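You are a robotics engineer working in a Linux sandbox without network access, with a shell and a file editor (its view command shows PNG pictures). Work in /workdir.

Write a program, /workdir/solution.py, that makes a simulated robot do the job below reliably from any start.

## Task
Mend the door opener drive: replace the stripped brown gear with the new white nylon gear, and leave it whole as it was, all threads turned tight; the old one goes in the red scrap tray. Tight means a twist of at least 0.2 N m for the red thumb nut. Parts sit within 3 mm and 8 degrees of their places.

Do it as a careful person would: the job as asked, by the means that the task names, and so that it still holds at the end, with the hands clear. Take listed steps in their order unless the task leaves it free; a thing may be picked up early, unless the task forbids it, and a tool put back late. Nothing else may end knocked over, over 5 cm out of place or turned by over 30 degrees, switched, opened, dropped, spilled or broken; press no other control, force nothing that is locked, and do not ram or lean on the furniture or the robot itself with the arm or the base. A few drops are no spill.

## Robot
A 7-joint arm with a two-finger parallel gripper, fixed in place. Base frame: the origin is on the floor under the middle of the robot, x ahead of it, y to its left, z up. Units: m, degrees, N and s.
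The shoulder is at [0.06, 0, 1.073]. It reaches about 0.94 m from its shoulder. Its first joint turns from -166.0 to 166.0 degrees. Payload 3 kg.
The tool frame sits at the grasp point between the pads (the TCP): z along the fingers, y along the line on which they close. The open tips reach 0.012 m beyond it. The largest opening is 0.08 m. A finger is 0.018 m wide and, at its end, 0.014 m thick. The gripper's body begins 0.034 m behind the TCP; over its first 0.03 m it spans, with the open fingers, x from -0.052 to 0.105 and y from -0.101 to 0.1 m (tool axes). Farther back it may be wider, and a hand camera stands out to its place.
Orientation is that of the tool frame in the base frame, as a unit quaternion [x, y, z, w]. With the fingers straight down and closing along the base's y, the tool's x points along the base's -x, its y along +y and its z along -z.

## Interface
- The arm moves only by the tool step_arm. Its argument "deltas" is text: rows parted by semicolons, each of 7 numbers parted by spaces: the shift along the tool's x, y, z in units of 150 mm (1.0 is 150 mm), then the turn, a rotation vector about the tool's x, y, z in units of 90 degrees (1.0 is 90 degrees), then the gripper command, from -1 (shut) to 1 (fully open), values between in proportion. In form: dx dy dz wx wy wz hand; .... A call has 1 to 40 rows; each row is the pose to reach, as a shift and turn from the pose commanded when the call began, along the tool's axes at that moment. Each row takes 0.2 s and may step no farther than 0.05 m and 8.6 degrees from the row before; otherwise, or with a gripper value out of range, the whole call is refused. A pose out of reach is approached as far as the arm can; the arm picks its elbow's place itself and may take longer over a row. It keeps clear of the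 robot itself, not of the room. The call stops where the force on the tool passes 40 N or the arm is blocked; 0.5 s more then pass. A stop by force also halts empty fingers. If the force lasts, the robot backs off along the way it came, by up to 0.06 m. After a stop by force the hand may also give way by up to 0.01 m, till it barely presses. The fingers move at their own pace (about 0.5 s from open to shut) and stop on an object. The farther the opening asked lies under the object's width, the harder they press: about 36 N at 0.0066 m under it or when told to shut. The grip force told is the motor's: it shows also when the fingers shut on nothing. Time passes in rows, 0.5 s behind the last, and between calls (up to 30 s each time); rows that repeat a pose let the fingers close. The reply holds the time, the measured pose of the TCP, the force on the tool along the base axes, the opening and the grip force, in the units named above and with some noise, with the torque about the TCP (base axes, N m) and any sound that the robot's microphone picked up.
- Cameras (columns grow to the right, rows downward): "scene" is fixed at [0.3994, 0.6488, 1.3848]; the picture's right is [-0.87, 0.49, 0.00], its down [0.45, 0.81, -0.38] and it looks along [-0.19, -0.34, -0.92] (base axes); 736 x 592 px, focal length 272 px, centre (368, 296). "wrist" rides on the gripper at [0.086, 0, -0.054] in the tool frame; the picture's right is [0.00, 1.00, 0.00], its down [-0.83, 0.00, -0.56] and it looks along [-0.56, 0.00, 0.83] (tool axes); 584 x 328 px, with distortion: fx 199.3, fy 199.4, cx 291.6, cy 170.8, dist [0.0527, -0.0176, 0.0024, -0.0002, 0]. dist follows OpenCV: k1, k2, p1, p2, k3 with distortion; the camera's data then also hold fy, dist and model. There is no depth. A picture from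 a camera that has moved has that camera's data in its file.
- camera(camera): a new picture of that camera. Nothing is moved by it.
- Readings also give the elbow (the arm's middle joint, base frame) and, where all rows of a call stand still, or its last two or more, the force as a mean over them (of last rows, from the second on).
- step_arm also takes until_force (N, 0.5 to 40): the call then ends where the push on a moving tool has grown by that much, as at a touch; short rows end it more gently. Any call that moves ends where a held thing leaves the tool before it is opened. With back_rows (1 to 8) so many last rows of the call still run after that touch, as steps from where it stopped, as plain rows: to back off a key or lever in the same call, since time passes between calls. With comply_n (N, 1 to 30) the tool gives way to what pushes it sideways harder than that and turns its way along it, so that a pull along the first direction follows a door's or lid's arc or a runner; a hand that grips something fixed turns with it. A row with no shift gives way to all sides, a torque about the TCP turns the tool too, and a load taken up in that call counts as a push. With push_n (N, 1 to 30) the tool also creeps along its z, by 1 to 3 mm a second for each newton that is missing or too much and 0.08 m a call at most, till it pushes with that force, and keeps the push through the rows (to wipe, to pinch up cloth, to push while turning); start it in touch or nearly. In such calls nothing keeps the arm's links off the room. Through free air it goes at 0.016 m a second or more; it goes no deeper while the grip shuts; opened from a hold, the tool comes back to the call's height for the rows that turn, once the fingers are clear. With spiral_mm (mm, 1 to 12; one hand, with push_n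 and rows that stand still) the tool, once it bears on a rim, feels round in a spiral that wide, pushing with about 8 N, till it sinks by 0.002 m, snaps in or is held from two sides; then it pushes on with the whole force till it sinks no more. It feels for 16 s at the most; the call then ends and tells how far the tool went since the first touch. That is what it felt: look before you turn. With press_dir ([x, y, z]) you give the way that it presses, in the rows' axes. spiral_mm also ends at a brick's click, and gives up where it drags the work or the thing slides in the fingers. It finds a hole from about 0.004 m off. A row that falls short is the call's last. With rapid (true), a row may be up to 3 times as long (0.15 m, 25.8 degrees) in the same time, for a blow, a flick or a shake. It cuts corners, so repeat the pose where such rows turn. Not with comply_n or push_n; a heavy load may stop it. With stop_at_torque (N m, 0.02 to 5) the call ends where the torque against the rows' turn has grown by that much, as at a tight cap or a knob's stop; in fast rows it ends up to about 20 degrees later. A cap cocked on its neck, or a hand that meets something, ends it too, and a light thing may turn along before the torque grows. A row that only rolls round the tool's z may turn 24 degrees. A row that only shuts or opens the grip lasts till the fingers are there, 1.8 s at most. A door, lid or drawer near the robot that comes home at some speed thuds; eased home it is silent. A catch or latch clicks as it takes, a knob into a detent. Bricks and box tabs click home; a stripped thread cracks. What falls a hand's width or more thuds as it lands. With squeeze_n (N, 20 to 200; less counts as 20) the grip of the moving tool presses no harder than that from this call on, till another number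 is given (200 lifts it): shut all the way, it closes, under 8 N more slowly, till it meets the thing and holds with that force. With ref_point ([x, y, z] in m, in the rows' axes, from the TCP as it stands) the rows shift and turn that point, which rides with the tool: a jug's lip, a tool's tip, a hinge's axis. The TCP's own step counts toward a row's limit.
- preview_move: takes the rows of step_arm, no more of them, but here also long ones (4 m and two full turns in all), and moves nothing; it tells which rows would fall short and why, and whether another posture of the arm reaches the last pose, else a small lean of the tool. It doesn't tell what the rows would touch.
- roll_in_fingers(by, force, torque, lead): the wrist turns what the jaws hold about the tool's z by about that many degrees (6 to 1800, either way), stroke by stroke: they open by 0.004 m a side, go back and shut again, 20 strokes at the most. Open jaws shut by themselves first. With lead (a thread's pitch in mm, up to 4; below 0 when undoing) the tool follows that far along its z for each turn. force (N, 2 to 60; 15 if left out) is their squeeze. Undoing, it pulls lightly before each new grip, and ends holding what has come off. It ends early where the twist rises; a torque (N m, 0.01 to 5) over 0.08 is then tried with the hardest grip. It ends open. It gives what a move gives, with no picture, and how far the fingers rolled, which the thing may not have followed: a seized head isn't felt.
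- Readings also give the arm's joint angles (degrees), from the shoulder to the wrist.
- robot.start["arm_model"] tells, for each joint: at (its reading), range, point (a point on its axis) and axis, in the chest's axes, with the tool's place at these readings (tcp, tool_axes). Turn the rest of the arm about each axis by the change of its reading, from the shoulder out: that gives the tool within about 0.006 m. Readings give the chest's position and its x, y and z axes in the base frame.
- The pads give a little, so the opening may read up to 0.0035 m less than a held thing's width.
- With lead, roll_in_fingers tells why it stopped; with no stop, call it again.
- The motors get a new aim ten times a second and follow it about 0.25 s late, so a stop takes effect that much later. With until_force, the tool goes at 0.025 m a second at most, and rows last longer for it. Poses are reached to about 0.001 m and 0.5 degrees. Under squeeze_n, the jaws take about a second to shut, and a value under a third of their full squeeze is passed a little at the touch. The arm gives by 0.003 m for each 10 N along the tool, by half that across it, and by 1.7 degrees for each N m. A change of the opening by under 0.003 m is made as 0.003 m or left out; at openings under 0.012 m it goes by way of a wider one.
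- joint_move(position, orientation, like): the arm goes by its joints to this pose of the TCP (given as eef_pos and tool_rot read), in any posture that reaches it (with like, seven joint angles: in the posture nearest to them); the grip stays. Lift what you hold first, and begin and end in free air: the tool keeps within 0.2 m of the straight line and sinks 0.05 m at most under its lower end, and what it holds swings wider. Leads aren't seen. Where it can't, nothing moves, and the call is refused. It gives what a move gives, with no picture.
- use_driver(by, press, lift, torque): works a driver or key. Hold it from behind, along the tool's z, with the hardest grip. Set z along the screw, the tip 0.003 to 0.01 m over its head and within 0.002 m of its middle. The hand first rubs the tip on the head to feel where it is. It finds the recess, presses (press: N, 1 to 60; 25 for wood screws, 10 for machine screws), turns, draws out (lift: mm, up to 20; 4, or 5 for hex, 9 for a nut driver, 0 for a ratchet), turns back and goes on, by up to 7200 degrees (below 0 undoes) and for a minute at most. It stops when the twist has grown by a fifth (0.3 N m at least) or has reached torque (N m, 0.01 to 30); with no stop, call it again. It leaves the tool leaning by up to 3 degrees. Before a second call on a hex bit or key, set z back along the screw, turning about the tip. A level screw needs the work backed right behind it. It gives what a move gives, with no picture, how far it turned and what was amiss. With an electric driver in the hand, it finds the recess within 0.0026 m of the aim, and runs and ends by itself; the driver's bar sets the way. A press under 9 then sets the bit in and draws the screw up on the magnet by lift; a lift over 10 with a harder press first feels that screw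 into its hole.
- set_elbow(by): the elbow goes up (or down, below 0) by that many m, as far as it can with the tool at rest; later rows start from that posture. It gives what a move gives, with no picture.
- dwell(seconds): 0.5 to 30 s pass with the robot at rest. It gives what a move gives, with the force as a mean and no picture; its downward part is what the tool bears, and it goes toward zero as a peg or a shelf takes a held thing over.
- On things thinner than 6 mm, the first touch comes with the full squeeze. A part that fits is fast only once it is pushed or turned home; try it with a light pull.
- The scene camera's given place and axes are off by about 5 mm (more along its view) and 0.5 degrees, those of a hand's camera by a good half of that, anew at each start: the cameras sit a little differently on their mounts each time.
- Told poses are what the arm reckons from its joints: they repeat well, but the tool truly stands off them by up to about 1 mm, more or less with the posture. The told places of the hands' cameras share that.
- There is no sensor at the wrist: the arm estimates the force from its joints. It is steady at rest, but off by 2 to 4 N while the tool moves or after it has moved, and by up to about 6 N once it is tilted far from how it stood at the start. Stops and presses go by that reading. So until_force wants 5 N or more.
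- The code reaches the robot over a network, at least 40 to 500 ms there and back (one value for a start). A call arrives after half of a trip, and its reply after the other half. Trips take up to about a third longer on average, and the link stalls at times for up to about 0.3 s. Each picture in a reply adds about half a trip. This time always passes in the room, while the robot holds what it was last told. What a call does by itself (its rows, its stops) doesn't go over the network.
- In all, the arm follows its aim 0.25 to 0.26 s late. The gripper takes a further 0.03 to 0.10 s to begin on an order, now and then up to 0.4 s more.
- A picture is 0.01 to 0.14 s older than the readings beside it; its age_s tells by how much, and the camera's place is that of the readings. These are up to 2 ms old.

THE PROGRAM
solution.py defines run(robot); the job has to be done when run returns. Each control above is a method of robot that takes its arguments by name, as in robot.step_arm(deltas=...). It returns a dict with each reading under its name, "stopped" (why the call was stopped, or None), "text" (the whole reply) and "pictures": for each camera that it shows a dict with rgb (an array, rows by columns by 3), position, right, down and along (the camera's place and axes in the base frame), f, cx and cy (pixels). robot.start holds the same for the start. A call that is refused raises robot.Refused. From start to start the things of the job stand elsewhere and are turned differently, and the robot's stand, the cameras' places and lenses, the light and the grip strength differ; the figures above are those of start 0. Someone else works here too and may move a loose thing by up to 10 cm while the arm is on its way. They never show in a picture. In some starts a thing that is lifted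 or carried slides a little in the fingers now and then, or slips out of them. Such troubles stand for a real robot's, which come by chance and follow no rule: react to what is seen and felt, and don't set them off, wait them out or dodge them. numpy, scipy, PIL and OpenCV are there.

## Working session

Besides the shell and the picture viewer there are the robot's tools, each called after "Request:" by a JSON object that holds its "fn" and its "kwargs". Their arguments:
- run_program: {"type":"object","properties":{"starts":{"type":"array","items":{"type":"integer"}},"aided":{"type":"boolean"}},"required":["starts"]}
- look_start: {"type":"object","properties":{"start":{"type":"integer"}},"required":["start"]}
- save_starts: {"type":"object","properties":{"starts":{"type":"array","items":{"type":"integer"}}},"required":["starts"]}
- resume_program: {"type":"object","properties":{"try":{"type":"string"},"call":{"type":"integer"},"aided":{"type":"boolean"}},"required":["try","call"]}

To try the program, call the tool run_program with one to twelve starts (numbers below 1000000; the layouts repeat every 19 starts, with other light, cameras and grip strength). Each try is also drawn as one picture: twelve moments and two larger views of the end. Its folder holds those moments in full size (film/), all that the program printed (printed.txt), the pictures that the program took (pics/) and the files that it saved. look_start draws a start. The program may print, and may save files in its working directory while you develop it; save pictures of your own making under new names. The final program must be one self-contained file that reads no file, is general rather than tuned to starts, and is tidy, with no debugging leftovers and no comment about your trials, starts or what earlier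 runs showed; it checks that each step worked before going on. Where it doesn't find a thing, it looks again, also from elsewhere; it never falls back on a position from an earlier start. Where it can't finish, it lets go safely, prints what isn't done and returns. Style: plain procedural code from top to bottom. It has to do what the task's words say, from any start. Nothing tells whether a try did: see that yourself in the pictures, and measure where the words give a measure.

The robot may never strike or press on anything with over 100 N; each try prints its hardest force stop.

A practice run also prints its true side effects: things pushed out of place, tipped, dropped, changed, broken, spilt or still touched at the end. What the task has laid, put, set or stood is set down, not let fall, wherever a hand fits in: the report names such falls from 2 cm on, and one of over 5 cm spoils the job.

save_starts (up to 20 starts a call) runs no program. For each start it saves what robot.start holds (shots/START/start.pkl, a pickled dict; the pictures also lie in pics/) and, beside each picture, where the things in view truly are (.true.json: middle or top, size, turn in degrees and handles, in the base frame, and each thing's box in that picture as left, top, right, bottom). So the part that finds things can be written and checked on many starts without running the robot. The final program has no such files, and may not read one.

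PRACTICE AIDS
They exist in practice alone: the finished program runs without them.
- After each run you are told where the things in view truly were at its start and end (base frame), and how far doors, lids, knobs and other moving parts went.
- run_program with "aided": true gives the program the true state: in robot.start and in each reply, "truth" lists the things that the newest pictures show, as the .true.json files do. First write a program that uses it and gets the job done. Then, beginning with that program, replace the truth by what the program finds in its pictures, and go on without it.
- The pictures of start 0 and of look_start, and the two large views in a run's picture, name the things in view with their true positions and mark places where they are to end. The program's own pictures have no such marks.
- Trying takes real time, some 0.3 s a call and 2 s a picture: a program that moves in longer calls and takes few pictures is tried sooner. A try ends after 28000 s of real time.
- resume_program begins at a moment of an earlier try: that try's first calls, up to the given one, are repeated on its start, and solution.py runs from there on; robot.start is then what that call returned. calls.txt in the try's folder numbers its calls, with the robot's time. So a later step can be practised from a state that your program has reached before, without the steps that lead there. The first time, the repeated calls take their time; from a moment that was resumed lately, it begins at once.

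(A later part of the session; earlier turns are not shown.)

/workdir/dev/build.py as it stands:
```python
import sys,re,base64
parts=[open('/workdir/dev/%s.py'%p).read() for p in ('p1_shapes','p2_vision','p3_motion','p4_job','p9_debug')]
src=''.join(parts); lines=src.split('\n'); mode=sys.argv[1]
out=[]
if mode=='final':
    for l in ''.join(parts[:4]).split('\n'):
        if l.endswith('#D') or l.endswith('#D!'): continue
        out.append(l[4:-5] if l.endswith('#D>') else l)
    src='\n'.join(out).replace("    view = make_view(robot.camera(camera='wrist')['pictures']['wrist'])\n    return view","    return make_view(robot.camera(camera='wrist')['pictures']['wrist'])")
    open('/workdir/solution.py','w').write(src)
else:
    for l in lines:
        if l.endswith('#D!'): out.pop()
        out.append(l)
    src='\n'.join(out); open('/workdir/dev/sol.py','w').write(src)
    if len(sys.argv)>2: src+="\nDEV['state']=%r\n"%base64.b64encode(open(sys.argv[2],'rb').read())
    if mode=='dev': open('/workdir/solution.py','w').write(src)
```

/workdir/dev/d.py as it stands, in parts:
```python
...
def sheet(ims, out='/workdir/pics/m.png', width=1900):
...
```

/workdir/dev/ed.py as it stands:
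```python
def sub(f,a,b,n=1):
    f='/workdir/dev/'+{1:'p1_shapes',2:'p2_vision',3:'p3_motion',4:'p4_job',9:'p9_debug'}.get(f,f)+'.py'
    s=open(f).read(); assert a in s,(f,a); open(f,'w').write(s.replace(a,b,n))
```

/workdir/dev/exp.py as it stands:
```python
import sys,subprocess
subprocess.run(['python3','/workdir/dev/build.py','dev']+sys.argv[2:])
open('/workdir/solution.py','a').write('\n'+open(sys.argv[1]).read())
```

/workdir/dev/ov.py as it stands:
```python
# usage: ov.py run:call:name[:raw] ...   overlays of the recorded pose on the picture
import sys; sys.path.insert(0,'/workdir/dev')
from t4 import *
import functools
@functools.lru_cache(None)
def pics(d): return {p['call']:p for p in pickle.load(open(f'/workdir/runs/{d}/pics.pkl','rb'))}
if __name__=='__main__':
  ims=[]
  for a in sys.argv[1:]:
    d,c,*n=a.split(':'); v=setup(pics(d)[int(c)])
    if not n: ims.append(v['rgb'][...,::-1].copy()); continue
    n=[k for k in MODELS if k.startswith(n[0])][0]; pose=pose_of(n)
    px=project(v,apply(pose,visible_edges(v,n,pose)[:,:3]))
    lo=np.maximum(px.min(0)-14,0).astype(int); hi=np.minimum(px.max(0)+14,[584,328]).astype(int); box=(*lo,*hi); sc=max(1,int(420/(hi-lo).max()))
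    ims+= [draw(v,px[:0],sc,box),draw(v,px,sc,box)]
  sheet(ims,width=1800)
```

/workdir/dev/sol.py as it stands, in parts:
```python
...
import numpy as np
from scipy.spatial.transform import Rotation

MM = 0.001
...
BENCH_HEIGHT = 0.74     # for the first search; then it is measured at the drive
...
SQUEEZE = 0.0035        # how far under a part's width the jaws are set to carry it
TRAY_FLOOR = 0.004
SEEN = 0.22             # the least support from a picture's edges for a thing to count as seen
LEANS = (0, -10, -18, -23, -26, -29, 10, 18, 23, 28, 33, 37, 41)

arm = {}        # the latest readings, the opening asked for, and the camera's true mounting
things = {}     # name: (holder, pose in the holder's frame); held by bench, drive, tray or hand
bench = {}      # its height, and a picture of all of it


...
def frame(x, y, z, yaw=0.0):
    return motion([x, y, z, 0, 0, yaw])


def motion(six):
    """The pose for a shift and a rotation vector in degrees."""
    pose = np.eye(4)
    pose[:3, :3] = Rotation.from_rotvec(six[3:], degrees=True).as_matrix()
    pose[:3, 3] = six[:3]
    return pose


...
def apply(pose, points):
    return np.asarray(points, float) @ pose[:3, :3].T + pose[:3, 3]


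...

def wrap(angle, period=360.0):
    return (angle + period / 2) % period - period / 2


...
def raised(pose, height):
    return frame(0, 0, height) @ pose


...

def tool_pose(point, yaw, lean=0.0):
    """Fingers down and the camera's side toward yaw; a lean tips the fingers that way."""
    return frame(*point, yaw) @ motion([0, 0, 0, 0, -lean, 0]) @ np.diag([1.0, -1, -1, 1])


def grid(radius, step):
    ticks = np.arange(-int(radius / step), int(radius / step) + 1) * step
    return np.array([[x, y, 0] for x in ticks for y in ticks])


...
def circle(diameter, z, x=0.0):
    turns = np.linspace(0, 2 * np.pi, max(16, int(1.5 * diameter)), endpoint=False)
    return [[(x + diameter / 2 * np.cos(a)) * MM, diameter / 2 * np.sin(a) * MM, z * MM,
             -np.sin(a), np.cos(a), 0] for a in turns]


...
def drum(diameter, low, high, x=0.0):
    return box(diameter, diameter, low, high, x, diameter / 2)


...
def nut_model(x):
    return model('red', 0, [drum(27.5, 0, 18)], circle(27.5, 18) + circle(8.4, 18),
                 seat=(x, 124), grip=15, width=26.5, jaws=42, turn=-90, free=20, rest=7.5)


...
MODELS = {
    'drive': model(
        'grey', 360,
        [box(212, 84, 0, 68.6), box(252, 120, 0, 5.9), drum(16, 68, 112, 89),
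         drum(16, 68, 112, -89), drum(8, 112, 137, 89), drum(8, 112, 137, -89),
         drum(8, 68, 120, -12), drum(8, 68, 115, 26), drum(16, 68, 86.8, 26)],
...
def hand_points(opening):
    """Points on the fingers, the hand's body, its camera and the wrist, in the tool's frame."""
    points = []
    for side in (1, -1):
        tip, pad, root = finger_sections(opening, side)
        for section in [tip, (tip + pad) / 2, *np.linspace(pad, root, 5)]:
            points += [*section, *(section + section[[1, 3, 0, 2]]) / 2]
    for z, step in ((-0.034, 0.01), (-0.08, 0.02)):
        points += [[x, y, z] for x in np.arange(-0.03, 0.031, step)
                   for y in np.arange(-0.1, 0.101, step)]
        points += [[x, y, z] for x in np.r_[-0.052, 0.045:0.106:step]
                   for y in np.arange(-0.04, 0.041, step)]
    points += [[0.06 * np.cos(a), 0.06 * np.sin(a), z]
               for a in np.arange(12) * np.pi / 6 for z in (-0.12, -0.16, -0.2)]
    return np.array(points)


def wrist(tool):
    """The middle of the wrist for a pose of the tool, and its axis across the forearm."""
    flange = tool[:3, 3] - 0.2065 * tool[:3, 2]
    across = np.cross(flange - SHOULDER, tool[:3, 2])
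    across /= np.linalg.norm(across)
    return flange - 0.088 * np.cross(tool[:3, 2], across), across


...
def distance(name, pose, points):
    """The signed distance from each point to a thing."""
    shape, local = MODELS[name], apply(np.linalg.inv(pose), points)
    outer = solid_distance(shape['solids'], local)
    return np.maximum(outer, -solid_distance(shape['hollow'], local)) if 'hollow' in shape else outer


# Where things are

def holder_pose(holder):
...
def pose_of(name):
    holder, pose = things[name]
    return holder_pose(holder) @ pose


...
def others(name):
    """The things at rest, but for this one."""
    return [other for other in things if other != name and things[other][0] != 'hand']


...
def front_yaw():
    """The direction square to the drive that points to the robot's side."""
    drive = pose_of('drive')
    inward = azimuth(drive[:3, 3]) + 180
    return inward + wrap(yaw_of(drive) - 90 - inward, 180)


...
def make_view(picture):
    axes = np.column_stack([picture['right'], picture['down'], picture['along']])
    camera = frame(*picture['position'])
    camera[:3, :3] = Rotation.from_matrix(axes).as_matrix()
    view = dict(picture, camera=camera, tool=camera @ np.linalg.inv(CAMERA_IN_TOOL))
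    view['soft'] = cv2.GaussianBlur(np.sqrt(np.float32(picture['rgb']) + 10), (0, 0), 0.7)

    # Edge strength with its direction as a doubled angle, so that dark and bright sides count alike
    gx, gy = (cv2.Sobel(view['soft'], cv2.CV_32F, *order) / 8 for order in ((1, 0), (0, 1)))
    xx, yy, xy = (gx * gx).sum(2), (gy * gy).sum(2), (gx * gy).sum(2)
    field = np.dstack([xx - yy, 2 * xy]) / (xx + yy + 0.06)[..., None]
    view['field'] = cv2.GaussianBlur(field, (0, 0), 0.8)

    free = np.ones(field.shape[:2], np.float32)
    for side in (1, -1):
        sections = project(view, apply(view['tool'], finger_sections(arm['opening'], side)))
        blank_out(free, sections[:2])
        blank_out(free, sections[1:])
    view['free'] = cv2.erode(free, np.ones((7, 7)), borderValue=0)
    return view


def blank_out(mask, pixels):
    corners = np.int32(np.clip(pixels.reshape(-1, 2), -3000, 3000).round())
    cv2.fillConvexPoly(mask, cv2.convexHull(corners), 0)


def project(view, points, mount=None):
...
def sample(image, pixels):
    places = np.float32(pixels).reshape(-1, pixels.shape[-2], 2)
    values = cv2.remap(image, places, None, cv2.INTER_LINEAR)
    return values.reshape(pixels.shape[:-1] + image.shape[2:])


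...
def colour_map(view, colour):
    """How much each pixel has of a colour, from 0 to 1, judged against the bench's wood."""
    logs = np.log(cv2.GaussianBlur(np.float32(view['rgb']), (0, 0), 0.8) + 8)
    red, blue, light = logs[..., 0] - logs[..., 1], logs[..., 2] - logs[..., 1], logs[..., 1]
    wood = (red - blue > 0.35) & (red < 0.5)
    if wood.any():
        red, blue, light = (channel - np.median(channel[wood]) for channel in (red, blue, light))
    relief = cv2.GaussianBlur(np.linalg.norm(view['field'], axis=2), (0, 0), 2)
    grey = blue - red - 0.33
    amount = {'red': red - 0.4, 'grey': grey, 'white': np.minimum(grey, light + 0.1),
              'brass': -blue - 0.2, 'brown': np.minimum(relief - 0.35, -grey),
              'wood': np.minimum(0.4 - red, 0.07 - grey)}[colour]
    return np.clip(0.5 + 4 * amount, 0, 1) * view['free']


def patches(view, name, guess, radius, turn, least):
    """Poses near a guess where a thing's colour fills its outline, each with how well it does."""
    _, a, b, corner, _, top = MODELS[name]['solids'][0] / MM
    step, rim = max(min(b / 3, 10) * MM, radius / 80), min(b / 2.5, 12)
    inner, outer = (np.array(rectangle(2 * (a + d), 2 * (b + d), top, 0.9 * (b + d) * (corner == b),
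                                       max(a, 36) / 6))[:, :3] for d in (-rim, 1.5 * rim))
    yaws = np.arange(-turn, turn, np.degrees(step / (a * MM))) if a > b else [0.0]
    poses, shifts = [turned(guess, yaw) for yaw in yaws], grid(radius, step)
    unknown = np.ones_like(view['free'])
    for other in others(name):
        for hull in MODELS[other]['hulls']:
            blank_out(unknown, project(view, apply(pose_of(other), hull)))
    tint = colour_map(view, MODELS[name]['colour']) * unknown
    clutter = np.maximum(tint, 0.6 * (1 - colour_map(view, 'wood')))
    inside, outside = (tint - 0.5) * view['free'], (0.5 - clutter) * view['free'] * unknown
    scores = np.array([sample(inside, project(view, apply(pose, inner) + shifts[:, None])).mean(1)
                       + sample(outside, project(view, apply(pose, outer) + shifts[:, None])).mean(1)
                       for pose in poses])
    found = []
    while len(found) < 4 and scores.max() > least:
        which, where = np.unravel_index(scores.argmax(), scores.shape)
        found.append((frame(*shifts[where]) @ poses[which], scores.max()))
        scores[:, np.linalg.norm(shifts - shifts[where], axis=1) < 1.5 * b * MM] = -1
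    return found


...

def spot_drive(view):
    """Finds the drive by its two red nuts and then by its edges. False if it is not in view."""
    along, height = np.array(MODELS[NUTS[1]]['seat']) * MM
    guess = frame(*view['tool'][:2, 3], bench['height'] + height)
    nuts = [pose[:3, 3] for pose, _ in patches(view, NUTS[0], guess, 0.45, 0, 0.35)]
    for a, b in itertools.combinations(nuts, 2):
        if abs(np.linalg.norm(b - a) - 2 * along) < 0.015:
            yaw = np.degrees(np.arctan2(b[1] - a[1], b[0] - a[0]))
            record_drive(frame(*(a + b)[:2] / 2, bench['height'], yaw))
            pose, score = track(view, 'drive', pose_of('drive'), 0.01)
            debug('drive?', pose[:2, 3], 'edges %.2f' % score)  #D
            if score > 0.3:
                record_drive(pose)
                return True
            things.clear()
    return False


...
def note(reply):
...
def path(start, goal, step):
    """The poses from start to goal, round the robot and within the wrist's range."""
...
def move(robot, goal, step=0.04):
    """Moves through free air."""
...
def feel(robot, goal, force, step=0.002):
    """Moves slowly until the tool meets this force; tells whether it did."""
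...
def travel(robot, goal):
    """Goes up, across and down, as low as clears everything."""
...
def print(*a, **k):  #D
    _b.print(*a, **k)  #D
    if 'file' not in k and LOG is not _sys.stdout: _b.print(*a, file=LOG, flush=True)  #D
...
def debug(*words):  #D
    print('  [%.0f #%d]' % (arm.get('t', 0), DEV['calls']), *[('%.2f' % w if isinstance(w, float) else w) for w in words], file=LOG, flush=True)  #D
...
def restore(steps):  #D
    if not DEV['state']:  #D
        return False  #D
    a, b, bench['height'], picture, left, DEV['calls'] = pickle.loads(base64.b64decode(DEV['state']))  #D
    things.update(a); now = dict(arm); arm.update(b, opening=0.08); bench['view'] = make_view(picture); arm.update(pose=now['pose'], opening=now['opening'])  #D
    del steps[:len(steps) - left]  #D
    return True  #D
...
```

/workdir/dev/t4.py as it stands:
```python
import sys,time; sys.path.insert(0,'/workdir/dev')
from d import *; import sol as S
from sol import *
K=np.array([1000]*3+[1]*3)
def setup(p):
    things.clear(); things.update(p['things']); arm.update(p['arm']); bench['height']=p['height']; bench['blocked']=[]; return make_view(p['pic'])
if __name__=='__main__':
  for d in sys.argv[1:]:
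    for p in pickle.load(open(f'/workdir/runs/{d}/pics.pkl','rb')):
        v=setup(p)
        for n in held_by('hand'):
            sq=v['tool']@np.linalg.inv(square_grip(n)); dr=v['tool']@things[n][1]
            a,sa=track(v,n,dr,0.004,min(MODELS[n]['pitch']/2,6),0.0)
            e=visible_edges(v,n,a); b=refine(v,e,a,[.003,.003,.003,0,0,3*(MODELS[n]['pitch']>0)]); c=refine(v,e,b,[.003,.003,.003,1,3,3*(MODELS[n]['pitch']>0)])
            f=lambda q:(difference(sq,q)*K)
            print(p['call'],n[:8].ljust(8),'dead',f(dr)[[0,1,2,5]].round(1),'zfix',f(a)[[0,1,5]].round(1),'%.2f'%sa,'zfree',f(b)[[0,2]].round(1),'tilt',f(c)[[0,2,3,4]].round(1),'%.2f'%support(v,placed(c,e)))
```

View /workdir/pics/m.png

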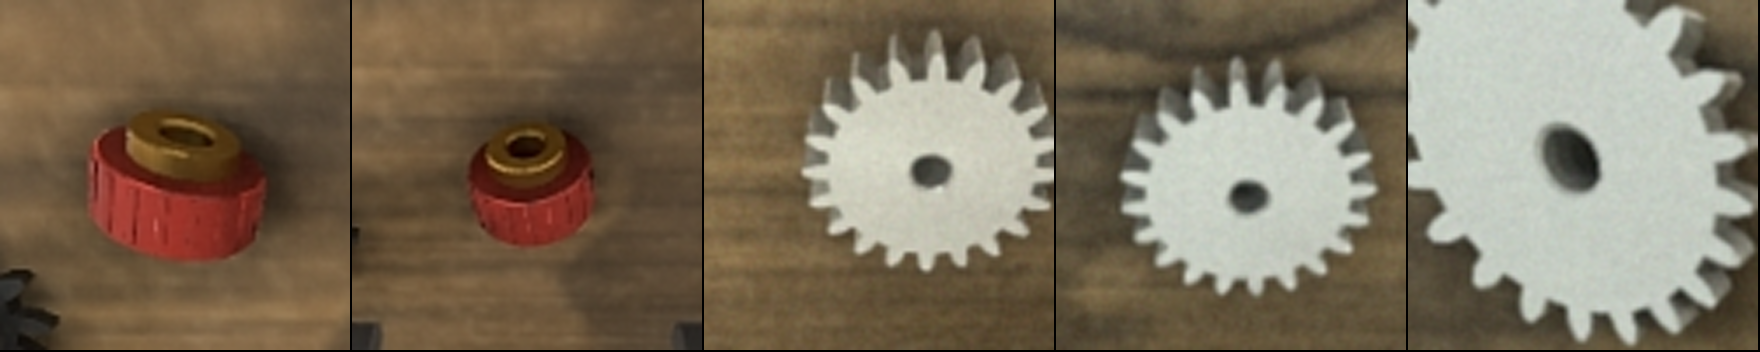

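```bash
cd /workdir; python3 dev/ov.py 020_start35:56 020_start30:166 020_start32:174 021_start32:258 020_start35:293 020_start32:177; for d in runs/017* runs/018* runs/020* runs/021*; do echo ${d#runs/}; done | xargs python3 dev/mis.py 2>&1 | cut -c1-200
```

```text
017_start4 46 the arm did not reach its aim | 6s after grip tcp h 164 
018_start16 84 the bridge slipped | 3s after grip tcp h 159 pic 89 [  0   1 139] tilt 13
018_start16 111 the output gear slipped | 4s after grip tcp h 188 pic 116 [ 26   0 115] tilt 0
018_start16 177 a move was stopped: stopped in row 11: the arm was blocked (forearm on something outside); the commanded pose is now the measured one | 16s after grip tcp h 102 
018_start16 181 a move was stopped: stopped in row 10: the arm was blocked (forearm on something outside); the commanded pose is now the measured one | 25s after grip tcp h 90 
018_start16 186 a move was stopped: stopped in row 11: the arm was blocked (forearm on something outside); the commanded pose is now the measured one | 36s after grip tcp h 103 
018_start16 190 a move was stopped: stopped in row 10: the force on the tool passed its limit at 40 N (the readings are from after the stop); the commanded pose is now the measured one | 46s after gri
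018_start16 194 a move was stopped: stopped in row 11: the arm was blocked (forearm on something outside); the commanded pose is now the measured one | 55s after grip tcp h 93 
018_start16 199 a move was stopped: stopped in row 10: the arm was blocked (forearm on something outside); the commanded pose is now the measured one | 66s after grip tcp h 91 
018_start16 203 a move was stopped: stopped in row 10: the force on the tool passed its limit at 40 N (the readings are from after the stop); the commanded pose is now the measured one | 75s after gri
018_start16 207 a move was stopped: stopped in row 9: the arm was blocked; the commanded pose is now the measured one | 85s after grip tcp h 92 
018_start19 240 the bridge slipped | 3s after grip tcp h 68 pic 245 [ -16 -192    7] tilt 0
018_start7 44 the motor-side nut slipped | 10s after grip tcp h 141 pic 49 [-166  -32   10] tilt 0 ; [ 88   1 134] tilt 0
018_start9 283 the sprocket slipped | 2s after grip tcp h 33 pic 288 [  18 -111   10] tilt 0
018_start9 297 the sprocket slid in the fingers | 5s after grip tcp h None pic 307 [  17 -113   10] tilt 0
020_start29 161 the white gear slipped | 2s after grip tcp h 42 pic 166 [196 -39  15] tilt 0
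020_start30 22 the sprocket slipped | 4s after grip tcp h 178 pic 27 [  61 -110   10] tilt 0
020_start30 158 the white gear slipped | 4s after grip tcp h 182 
020_start30 196 the white gear was not found
020_start32 169 the white gear slipped | 7s after grip tcp h 73 
020_start32 206 the white gear was not found
020_start35 51 the motor-side nut slipped | 14s after grip tcp h 29 pic 56 [ -46 -152   15] tilt 90 ; [ 90   0 134] tilt 0
020_start35 88 the bridge slipped | 2s after grip tcp h 159 pic 93 [  1   0 137] tilt 0
020_start35 288 the fingers missed the motor-side nut | 0s after grip tcp h 14 pic 293 [ -47 -144   15] tilt 90 ; [ 89   0 134] tilt 0
020_start35 320 the motor-side nut does not get tight | 487s after grip tcp h None pic 323 [-22  92  15] tilt 90 ; [ 88   0 134] tilt 0
020_start35 336 the hand cannot get at the motor-side nut
020_start36 85 the bridge slipped | 8s after grip tcp h 78 pic 90 [  52 -181    7] tilt 0
021_start16 48 the motor-side nut slipped | 10s after grip tcp h 135 pic 53 [-103 -107   10] tilt 0 ; [ 89   0 134] tilt 0
021_start16 234 the bridge slid in the fingers | 7s after grip tcp h None pic 245 [ -29 -192    7] tilt 0
021_start30 220 the bridge slid in the fingers | 6s after grip tcp h None pic 231 [  13 -181    7] tilt 0
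021_start32 166 the white gear slipped | 5s after grip tcp h 84 pic 171 [277  91  14] tilt 0
021_start32 253 the bridge slipped | 4s after grip tcp h 169 pic 258 [   1 -176   18] tilt 90
021_start32 260 the fingers met something over the bridge | 6s after grip tcp h 48 pic 266 [   1 -176   18] tilt 90
```

View /workdir/pics/m.png

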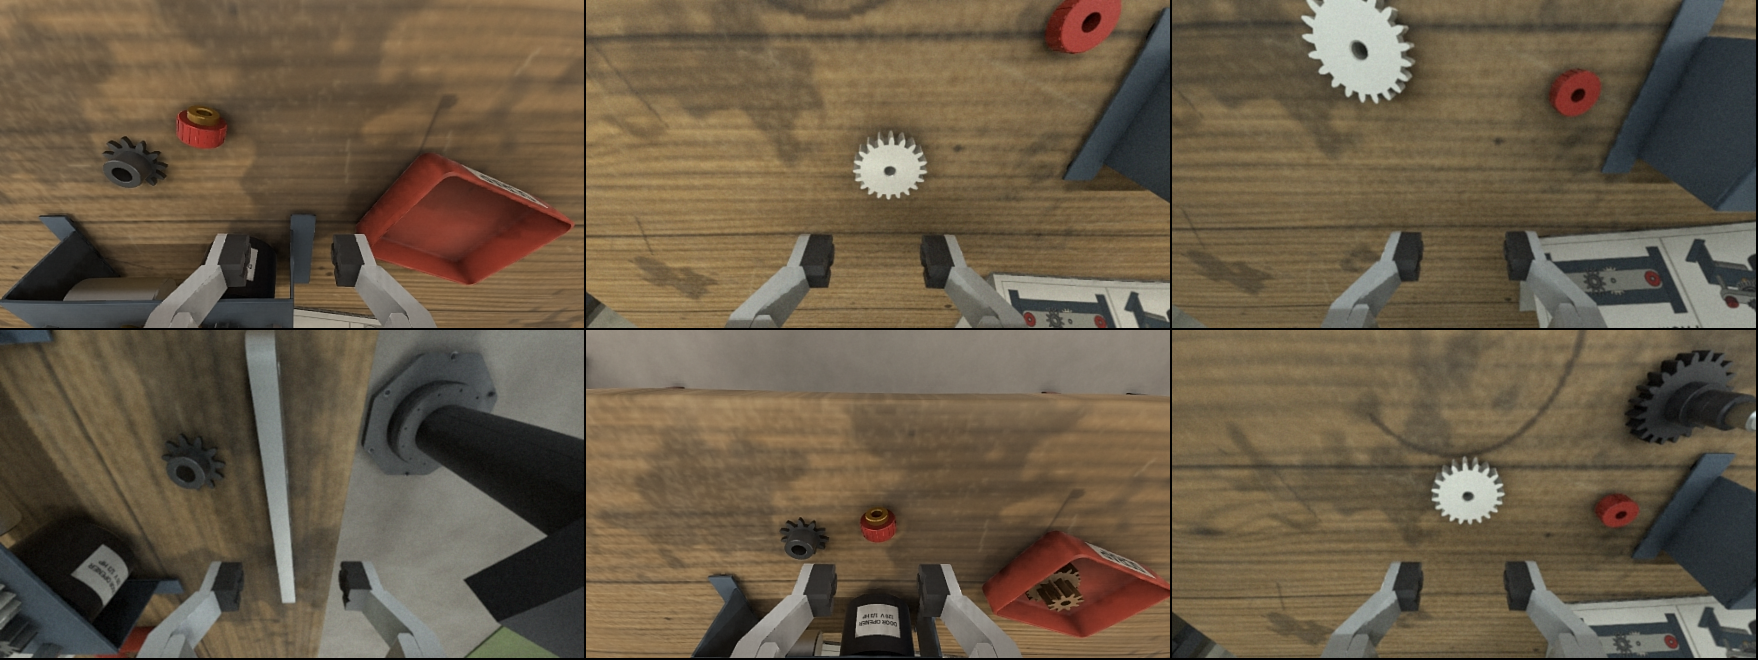

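```bash
cd /workdir; grep STEP runs/021_start30/log.txt | head -9; cat > dev/x/e4.py <<'E'
def run(robot):
    things.clear(); bench.update(height=BENCH_HEIGHT, blocked=[]); arm.update(mount=np.eye(4), jaws=0.08, tight=set(),snapped=False); note(robot.start); restore([0]*14)
    arm['jaws']=0.03
    F=frame(*pose_of('drive')[:2,3],bench['height'],front_yaw())
    for lean in (0,40,50,60,70,-20,-30,-40):
        p=apply(F,[0.175,0.06*np.sign(lean),0])
        tool=tool_pose(p,front_yaw()+90,lean)
        try:
            low=apply(tool,hand_points(0.03))[:,2].min()-bench['height']
            travel(robot,raised(tool,0.16)); move(robot,raised(tool,-low+0.01),0.02)
            t=feel(robot,raised(tool,0.005),6,0.001)
            print(lean,'touch',t,'tcp h %.1f'%((arm['pose'][2,3]-bench['height'])*1e3),'model %.1f'%(-low*1e3),'finger %.1f'%(12*np.cos(np.radians(lean))+8.5*abs(np.sin(np.radians(lean)))),'wrist h %.0f'%((wrist(arm['pose'])[0][2]-bench['height'])*1e3))
            move(robot,raised(tool,0.16),0.02)
        except RuntimeError as e: print(lean,e)
E
python3 dev/exp.py dev/x/e4.py runs/021_start30/state14.pkl
```

```text
  [17 #12] STEP ('sprocket', 'bench') left 14
  [47 #31] STEP ('motor-side nut', 'bench') left 13
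  [246 #54] STEP ('output-side nut', 'bench') left 12
  [438 #75] STEP ('bridge', 'bench') left 11
  [467 #93] STEP ('output gear', 'bench') left 10
  [496 #109] STEP ('collar', 'bench') left 9
  [526 #126] STEP ('brown gear', 'tray') left 8
  [563 #150] STEP ('white gear', 'drive') left 7
  [597 #171] STEP ('collar', 'drive') left 6
```

Request:
{"fn": "resume_program", "kwargs": {"try": "021_start30", "call": 12, "aided": true}}

```text
start 30: the program ran to its end; ended at 100 s after 33 calls; force stops 0; side effects: none; picture: runs/022_start30/film.png
truly, at the start (base frame, m): white nylon gear middle [0.641, 0.442, 0.754], turned 159.0 degrees; output gear middle [0.467, 0.539, 0.854], turned -39.0 degrees; gear bridge middle [0.446, 0.555, 0.858], turned -39.0 degrees; red thumb nut middle [0.377, 0.61, 0.873], turned -39.0 degrees; red thumb nut middle [0.516, 0.5, 0.873], turned -39.0 degrees; drive sprocket middle [0.467, 0.539, 0.879], turned -39.0 degrees; stripped brown gear middle [0.437, 0.563, 0.826], turned -39.0 degrees; scrap tray top [0.225, 0.689, 0.744], turned -28.0 degrees; motor pinion middle [0.407, 0.586, 0.819], turned to 0.0 degrees (shut 0.0, open 360.0); door opener drive middle [0.446, 0.555, 0.809], turned -39.0 degrees
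truly, at the end (base frame, m): white nylon gear middle [0.641, 0.442, 0.754], turned 159.0 degrees; output gear middle [0.467, 0.539, 0.854], turned -39.0 degrees; gear bridge middle [0.446, 0.555, 0.858], turned -39.0 degrees; red thumb nut middle [0.377, 0.61, 0.873], turned -39.0 degrees; red thumb nut middle [0.516, 0.5, 0.873], turned -39.0 degrees; drive sprocket middle [0.467, 0.539, 0.879], turned -39.0 degrees; stripped brown gear middle [0.437, 0.563, 0.826], turned -39.0 degrees; scrap tray top [0.225, 0.689, 0.744], turned -28.0 degrees; motor pinion middle [0.407, 0.586, 0.819], turned to 0.0 degrees (shut 0.0, open 360.0); door opener drive middle [0.446, 0.555, 0.809], turned -39.0 degrees; red scrap tray middle [0.225, 0.689, 0.755], turned -28.0 degrees
truly, parts that move: motor pinion turns from 0 (shut) to 360 (open) degrees: 0 at the start, 0 to 0 on the way, 0 at the end
0 touch True tcp h 13.4 model 12.0 finger 12.0 wrist h 220
40 touch True tcp h 16.0 model 14.7 finger 14.7 wrist h 194
50 touch True tcp h 15.6 model 18.0 finger 14.2 wrist h 177
60 touch True tcp h 22.9 model 28.0 finger 13.4 wrist h 162
70 touch True tcp h 34.5 model 37.2 finger 12.1 wrist h 145
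-20 touch True tcp h 15.9 model 14.2 finger 14.2 wrist h 211
-30 touch True tcp h 16.4 model 23.1 finger 14.6 wrist h 201
-40 touch True tcp h 24.3 model 41.4 finger 14.7 wrist h 196
```

```bash
cd /workdir; mkdir -p dev/old/v3; cp dev/p[1-49]_*.py dev/old/v3/; cat > /tmp/e1.py <<'E'
import sys; sys.path.insert(0,'/workdir/dev')
from ed import sub
sub(1,"from scipy.spatial","from scipy.optimize import minimize\nfrom scipy.spatial")
sub(1,"TRAY_FLOOR = 0.004\n","TRAY_FLOOR = 0.004\nDECK = 0.0686           # the height of the drive's top plate\n")
sub(1,"bench = {}      # its height, and a picture of all of it\n","bench = {}      # its height, a picture of all of it, and the tool's poses that were blocked\nfallen = set()  # the parts that may lie anyhow\n")
sub(1,'''def wrap(angle''','''def tilt_of(pose):
    return np.degrees(np.arccos(np.clip(pose[2, 2], -1, 1)))


def wrap(angle''')
sub(1,'''def tool_pose(point, yaw, lean=0.0):
    """Fingers down and the camera's side toward yaw; a lean tips the fingers that way."""
    return frame(*point, yaw) @ motion([0, 0, 0, 0, -lean, 0])''','''def tool_pose(point, yaw, lean=0.0, roll=0.0):
    """Fingers down and the camera's side toward yaw; a lean tips the fingers that way."""
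    return frame(*point, yaw) @ motion([0, 0, 0, roll, -lean, 0])''')
sub(1,"[drum(27.5, 0, 18)], circle(27.5, 18) + circle(8.4, 18),\n                 seat","[drum(27.5, 6, 18), drum(18, 0, 18)],\n                 circle(27.5, 18) + circle(8.4, 18),\n                 seat")
sub(1,'''        points += [[x, y, z] for x in np.r_[-0.052, 0.045:0.106:step]
                   for y in np.arange(-0.04, 0.041, step)]''','''        points += [[x, y, z - 0.65 * max(abs(x - 0.02) - 0.05, 0)]
                   for x in np.r_[-0.052, 0.045:0.106:step] for y in np.arange(-0.04, 0.041, step)]''')
sub(1,'''# Where things are
''','''def middle_of(name):
    """The middle of a thing's widest solid, in its own frame."""
    return np.array([0, 0, MODELS[name]['solids'][0, 4:].mean()])


def bottom_of(name, pose):
    return apply(pose, np.vstack(MODELS[name]['hulls']))[:, 2].min()


# Where things are
''')
sub(2,'''def blank_out(mask, pixels):
    corners = np.int32(np.clip(pixels.reshape(-1, 2), -3000, 3000).round())
    cv2.fillConvexPoly(mask, cv2.convexHull(corners), 0)''','''def paint(mask, pixels, value):
    corners = np.int32(np.clip(pixels.reshape(-1, 2), -3000, 3000).round())
    cv2.fillConvexPoly(mask, cv2.convexHull(corners), value)''')
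sub(2,"blank_out(free, sections[:2])","paint(free, sections[:2], 0)")
sub(2,"blank_out(free, sections[1:])","paint(free, sections[1:], 0)")
sub(2,"blank_out(unknown, project(view, apply(pose_of(other), hull)))","paint(unknown, project(view, apply(pose_of(other), hull)), 0)")
sub(2,"""              'wood': np.minimum(0.4 - red, 0.07 - grey)}[colour]""","""              'steel': np.minimum(grey + 0.11, 0.32 - 1.5 * grey),
              'wood': np.minimum(0.4 - red, 0.07 - grey),
              'bare wood': 0.1 - np.abs(red) - np.abs(blue)}[colour]""")
sub(2,'''def spot_drive(view):''','''def evidence(view, name):
    """For each pixel, up to 1 if it looks like a fallen part, and down to -1 if it does not."""
    shades = [{'red': {'red', 'brass'}, 'grey': {'steel'}, 'white': {'steel'}}.get(colour, {colour})
              for colour in (MODELS[thing]['colour'] for thing in [name, *others(name)])]
    tint = np.max([colour_map(view, shade) for shade in shades[0]], 0)
    bare, unlike = np.ones_like(tint), np.ones_like(tint)
    body = project(view, apply(pose_of('drive'), MODELS['drive']['hulls'][0]))
    for other, shade in zip(others(name), shades[1:]):
        for index, hull in enumerate(MODELS[other]['hulls']):
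            pixels = project(view, apply(pose_of(other), hull))
            paint(bare, pixels, 0)
            if shade & shades[0] or other == 'leaflet' or name == 'brown gear':
                paint(unlike, pixels, 0)
            if (other, index) == ('drive', 1):
                paint(unlike, body[len(body) // 2:], 1)
    wood = cv2.erode(np.uint8(colour_map(view, 'bare wood') > 0.5), np.ones((7, 7)))
    area = np.zeros_like(tint)
    paint(area, np.vstack([np.argwhere(wood)[:, ::-1], body]), 1)
    unlike = cv2.erode(unlike, np.ones((5, 5)))
    return (tint * unlike - (1 - tint) * (0.4 + 0.6 * bare)) * area * view['free']


def blobs(view, name):
    """Places on the bench or the drive where a fallen part may lie, likeliest first."""
    step, size = 0.004, np.sqrt(MODELS[name]['solids'][0, 1:3].prod())
    points = grid(0.55, step) + pose_of('drive')[:3, 3] + [0, 0, 0.012]
    points[distance('drive', pose_of('drive'), points) < 0, 2] += DECK
    points = points.reshape(round(np.sqrt(len(points))), -1, 3)
    plan = sample(np.maximum(evidence(view, name), 0), project(view, points))
    near, wide = (cv2.GaussianBlur(plan, (0, 0), scale * size / step) for scale in (0.6, 1.8))
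    scores, found = near - wide, []
    while len(found) < 2 and scores.max() > 0.1:
        found.append(points.reshape(-1, 3)[scores.argmax()])
        debug('blob', name, found[-1], float(scores.max()))  #D
        scores[np.linalg.norm(points - found[-1], axis=2) < 2.5 * size] = 0
    return found


def silhouette(view, name, pose):
    mask = np.zeros(view['free'].shape, np.float32)
    for hull in MODELS[name]['hulls']:
        paint(mask, project(view, apply(pose, hull)), 1)
    return mask


def fit_silhouettes(views, name, spot):
    """The pose of a part near a spot from its outlines in several views, and how well they fit."""
    maps = [evidence(view, name) for view in views]
    points = np.vstack([grid(0.05, 0.004) + [*spot[:2], bench['height'] + height]
                        for height in np.arange(0.008, 0.15, 0.005)])
    votes = sum(sample(cv2.GaussianBlur(np.maximum(image, 0), (0, 0), 10),
                       project(view, points)) for view, image in zip(views, maps))
    centre = frame(*points[votes.argmax()])

    def pose_at(change):
        pose = centre @ motion(change * [MM, MM, MM, 1, 1, 1]) @ frame(*-middle_of(name))
        return raised(pose, max(bench['height'] - bottom_of(name, pose), 0))

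    def misfit(change):
        pose = pose_at(change)
        gap = np.abs(bottom_of(name, pose) - bench['height'] - np.array([0, DECK])).min()
        return (min(gap / 0.008, 1) / 10 - 1) * sum(np.vdot(silhouette(view, name, pose), image)
                                                    for view, image in zip(views, maps))

    starts = ([(yaw, tilt) for yaw in range(0, 180, 20) for tilt in (0, 90)] if name == 'bridge'
              else [(0, 0), (0, 180), *itertools.product(range(0, 360, 60), (60, 120))])
    simplex = np.vstack([np.zeros(6), np.diag([6, 6, 6, 15, 15, 15])])
    fits = [np.r_[0, 0, 0, Rotation.from_euler('ZX', start, degrees=True).as_rotvec(degrees=True)]
            for start in starts]
    for keep in (4, 2, 1):
        fits = sorted((minimize(misfit, fit, method='Nelder-Mead',
                                options=dict(initial_simplex=fit + simplex, maxfev=150)).x
                       for fit in fits), key=misfit)[:keep]
    pose, hits, misses = pose_at(fits[0]), 0, 1
    for view, image in zip(views, maps):
        mask = silhouette(view, name, pose)
        hits += np.vdot(mask, image > 0.2)
        misses += np.vdot(mask, image < -0.5)
        misses += np.vdot(cv2.dilate(mask, np.ones((21, 21))) - mask, image > 0.2)
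    return pose, hits / (hits + misses)


def spot_drive(view):''')
E
python3 /tmp/e1.py; python3 dev/build.py lib; cat > dev/x/ev.py <<'E'
import sys; sys.path.insert(0,'/workdir/dev')
from ov import *
ims=[]
for a in sys.argv[1:]:
    d,c,n=a.split(':'); P=pics(d); c=min(k for k in P if k>=int(c)); v=setup(P[c]); n=[k for k in MODELS if k.startswith(n)][0]
    e=evidence(v,n); print(a); b=blobs(v,n)
    im=cv2.cvtColor(np.uint8((e+1)*127),cv2.COLOR_GRAY2BGR)
    for k,p in enumerate(b): cv2.circle(im,tuple(project(v,p).astype(int)),6,(0,0,255) if k==0 else (255,0,0),2)
    ims+=[cv2.resize(x,None,fx=.8,fy=.8,interpolation=cv2.INTER_AREA) for x in (v['rgb'][...,::-1].copy(),im)]
sheet(ims,width=1900)
E
python3 dev/x/ev.py 020_start35:56:motor 020_start30:166:white 021_start32:258:bridge 020_start30:182:white 020_start36:4:sprock 018_start5:110:collar 018_start6:128:brown 018_start7:190:collar 018_start8:205:"output g" 020_start32:190:white
```

```text
020_start35:56:motor
  [250 #-1] blob motor-side nut [0.49 0.32 0.75] 0.63
020_start30:166:white
  [578 #-1] blob white gear [0.69 0.42 0.75] 0.64
021_start32:258:bridge
  [766 #-1] blob bridge [0.46 0.27 0.75] 0.21
  [766 #-1] blob bridge [0.62 0.44 0.75] 0.20
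020_start30:182:white
  [600 #-1] blob white gear [0.69 0.41 0.75] 0.64
020_start36:4:sprock
  [7 #-1] blob sprocket [1.02 0.64 0.75] 0.47
  [7 #-1] blob sprocket [0.93 0.83 0.75] 0.46
018_start5:110:collar
  [493 #-1] blob collar [0.52 0.5  0.82] 0.53
  [493 #-1] blob collar [0.52 0.56 0.75] 0.37
018_start6:128:brown
  [568 #-1] blob brown gear [0.68 0.83 0.75] 0.52
  [568 #-1] blob brown gear [0.64 0.62 0.75] 0.45
018_start7:190:collar
018_start8:205:output g
  [741 #-1] blob output gear [0.67 0.42 0.82] 0.18
020_start32:190:white
  [661 #-1] blob white gear [0.8  0.04 0.75] 0.62
  [661 #-1] blob white gear [0.66 0.86 0.75] 0.24
```

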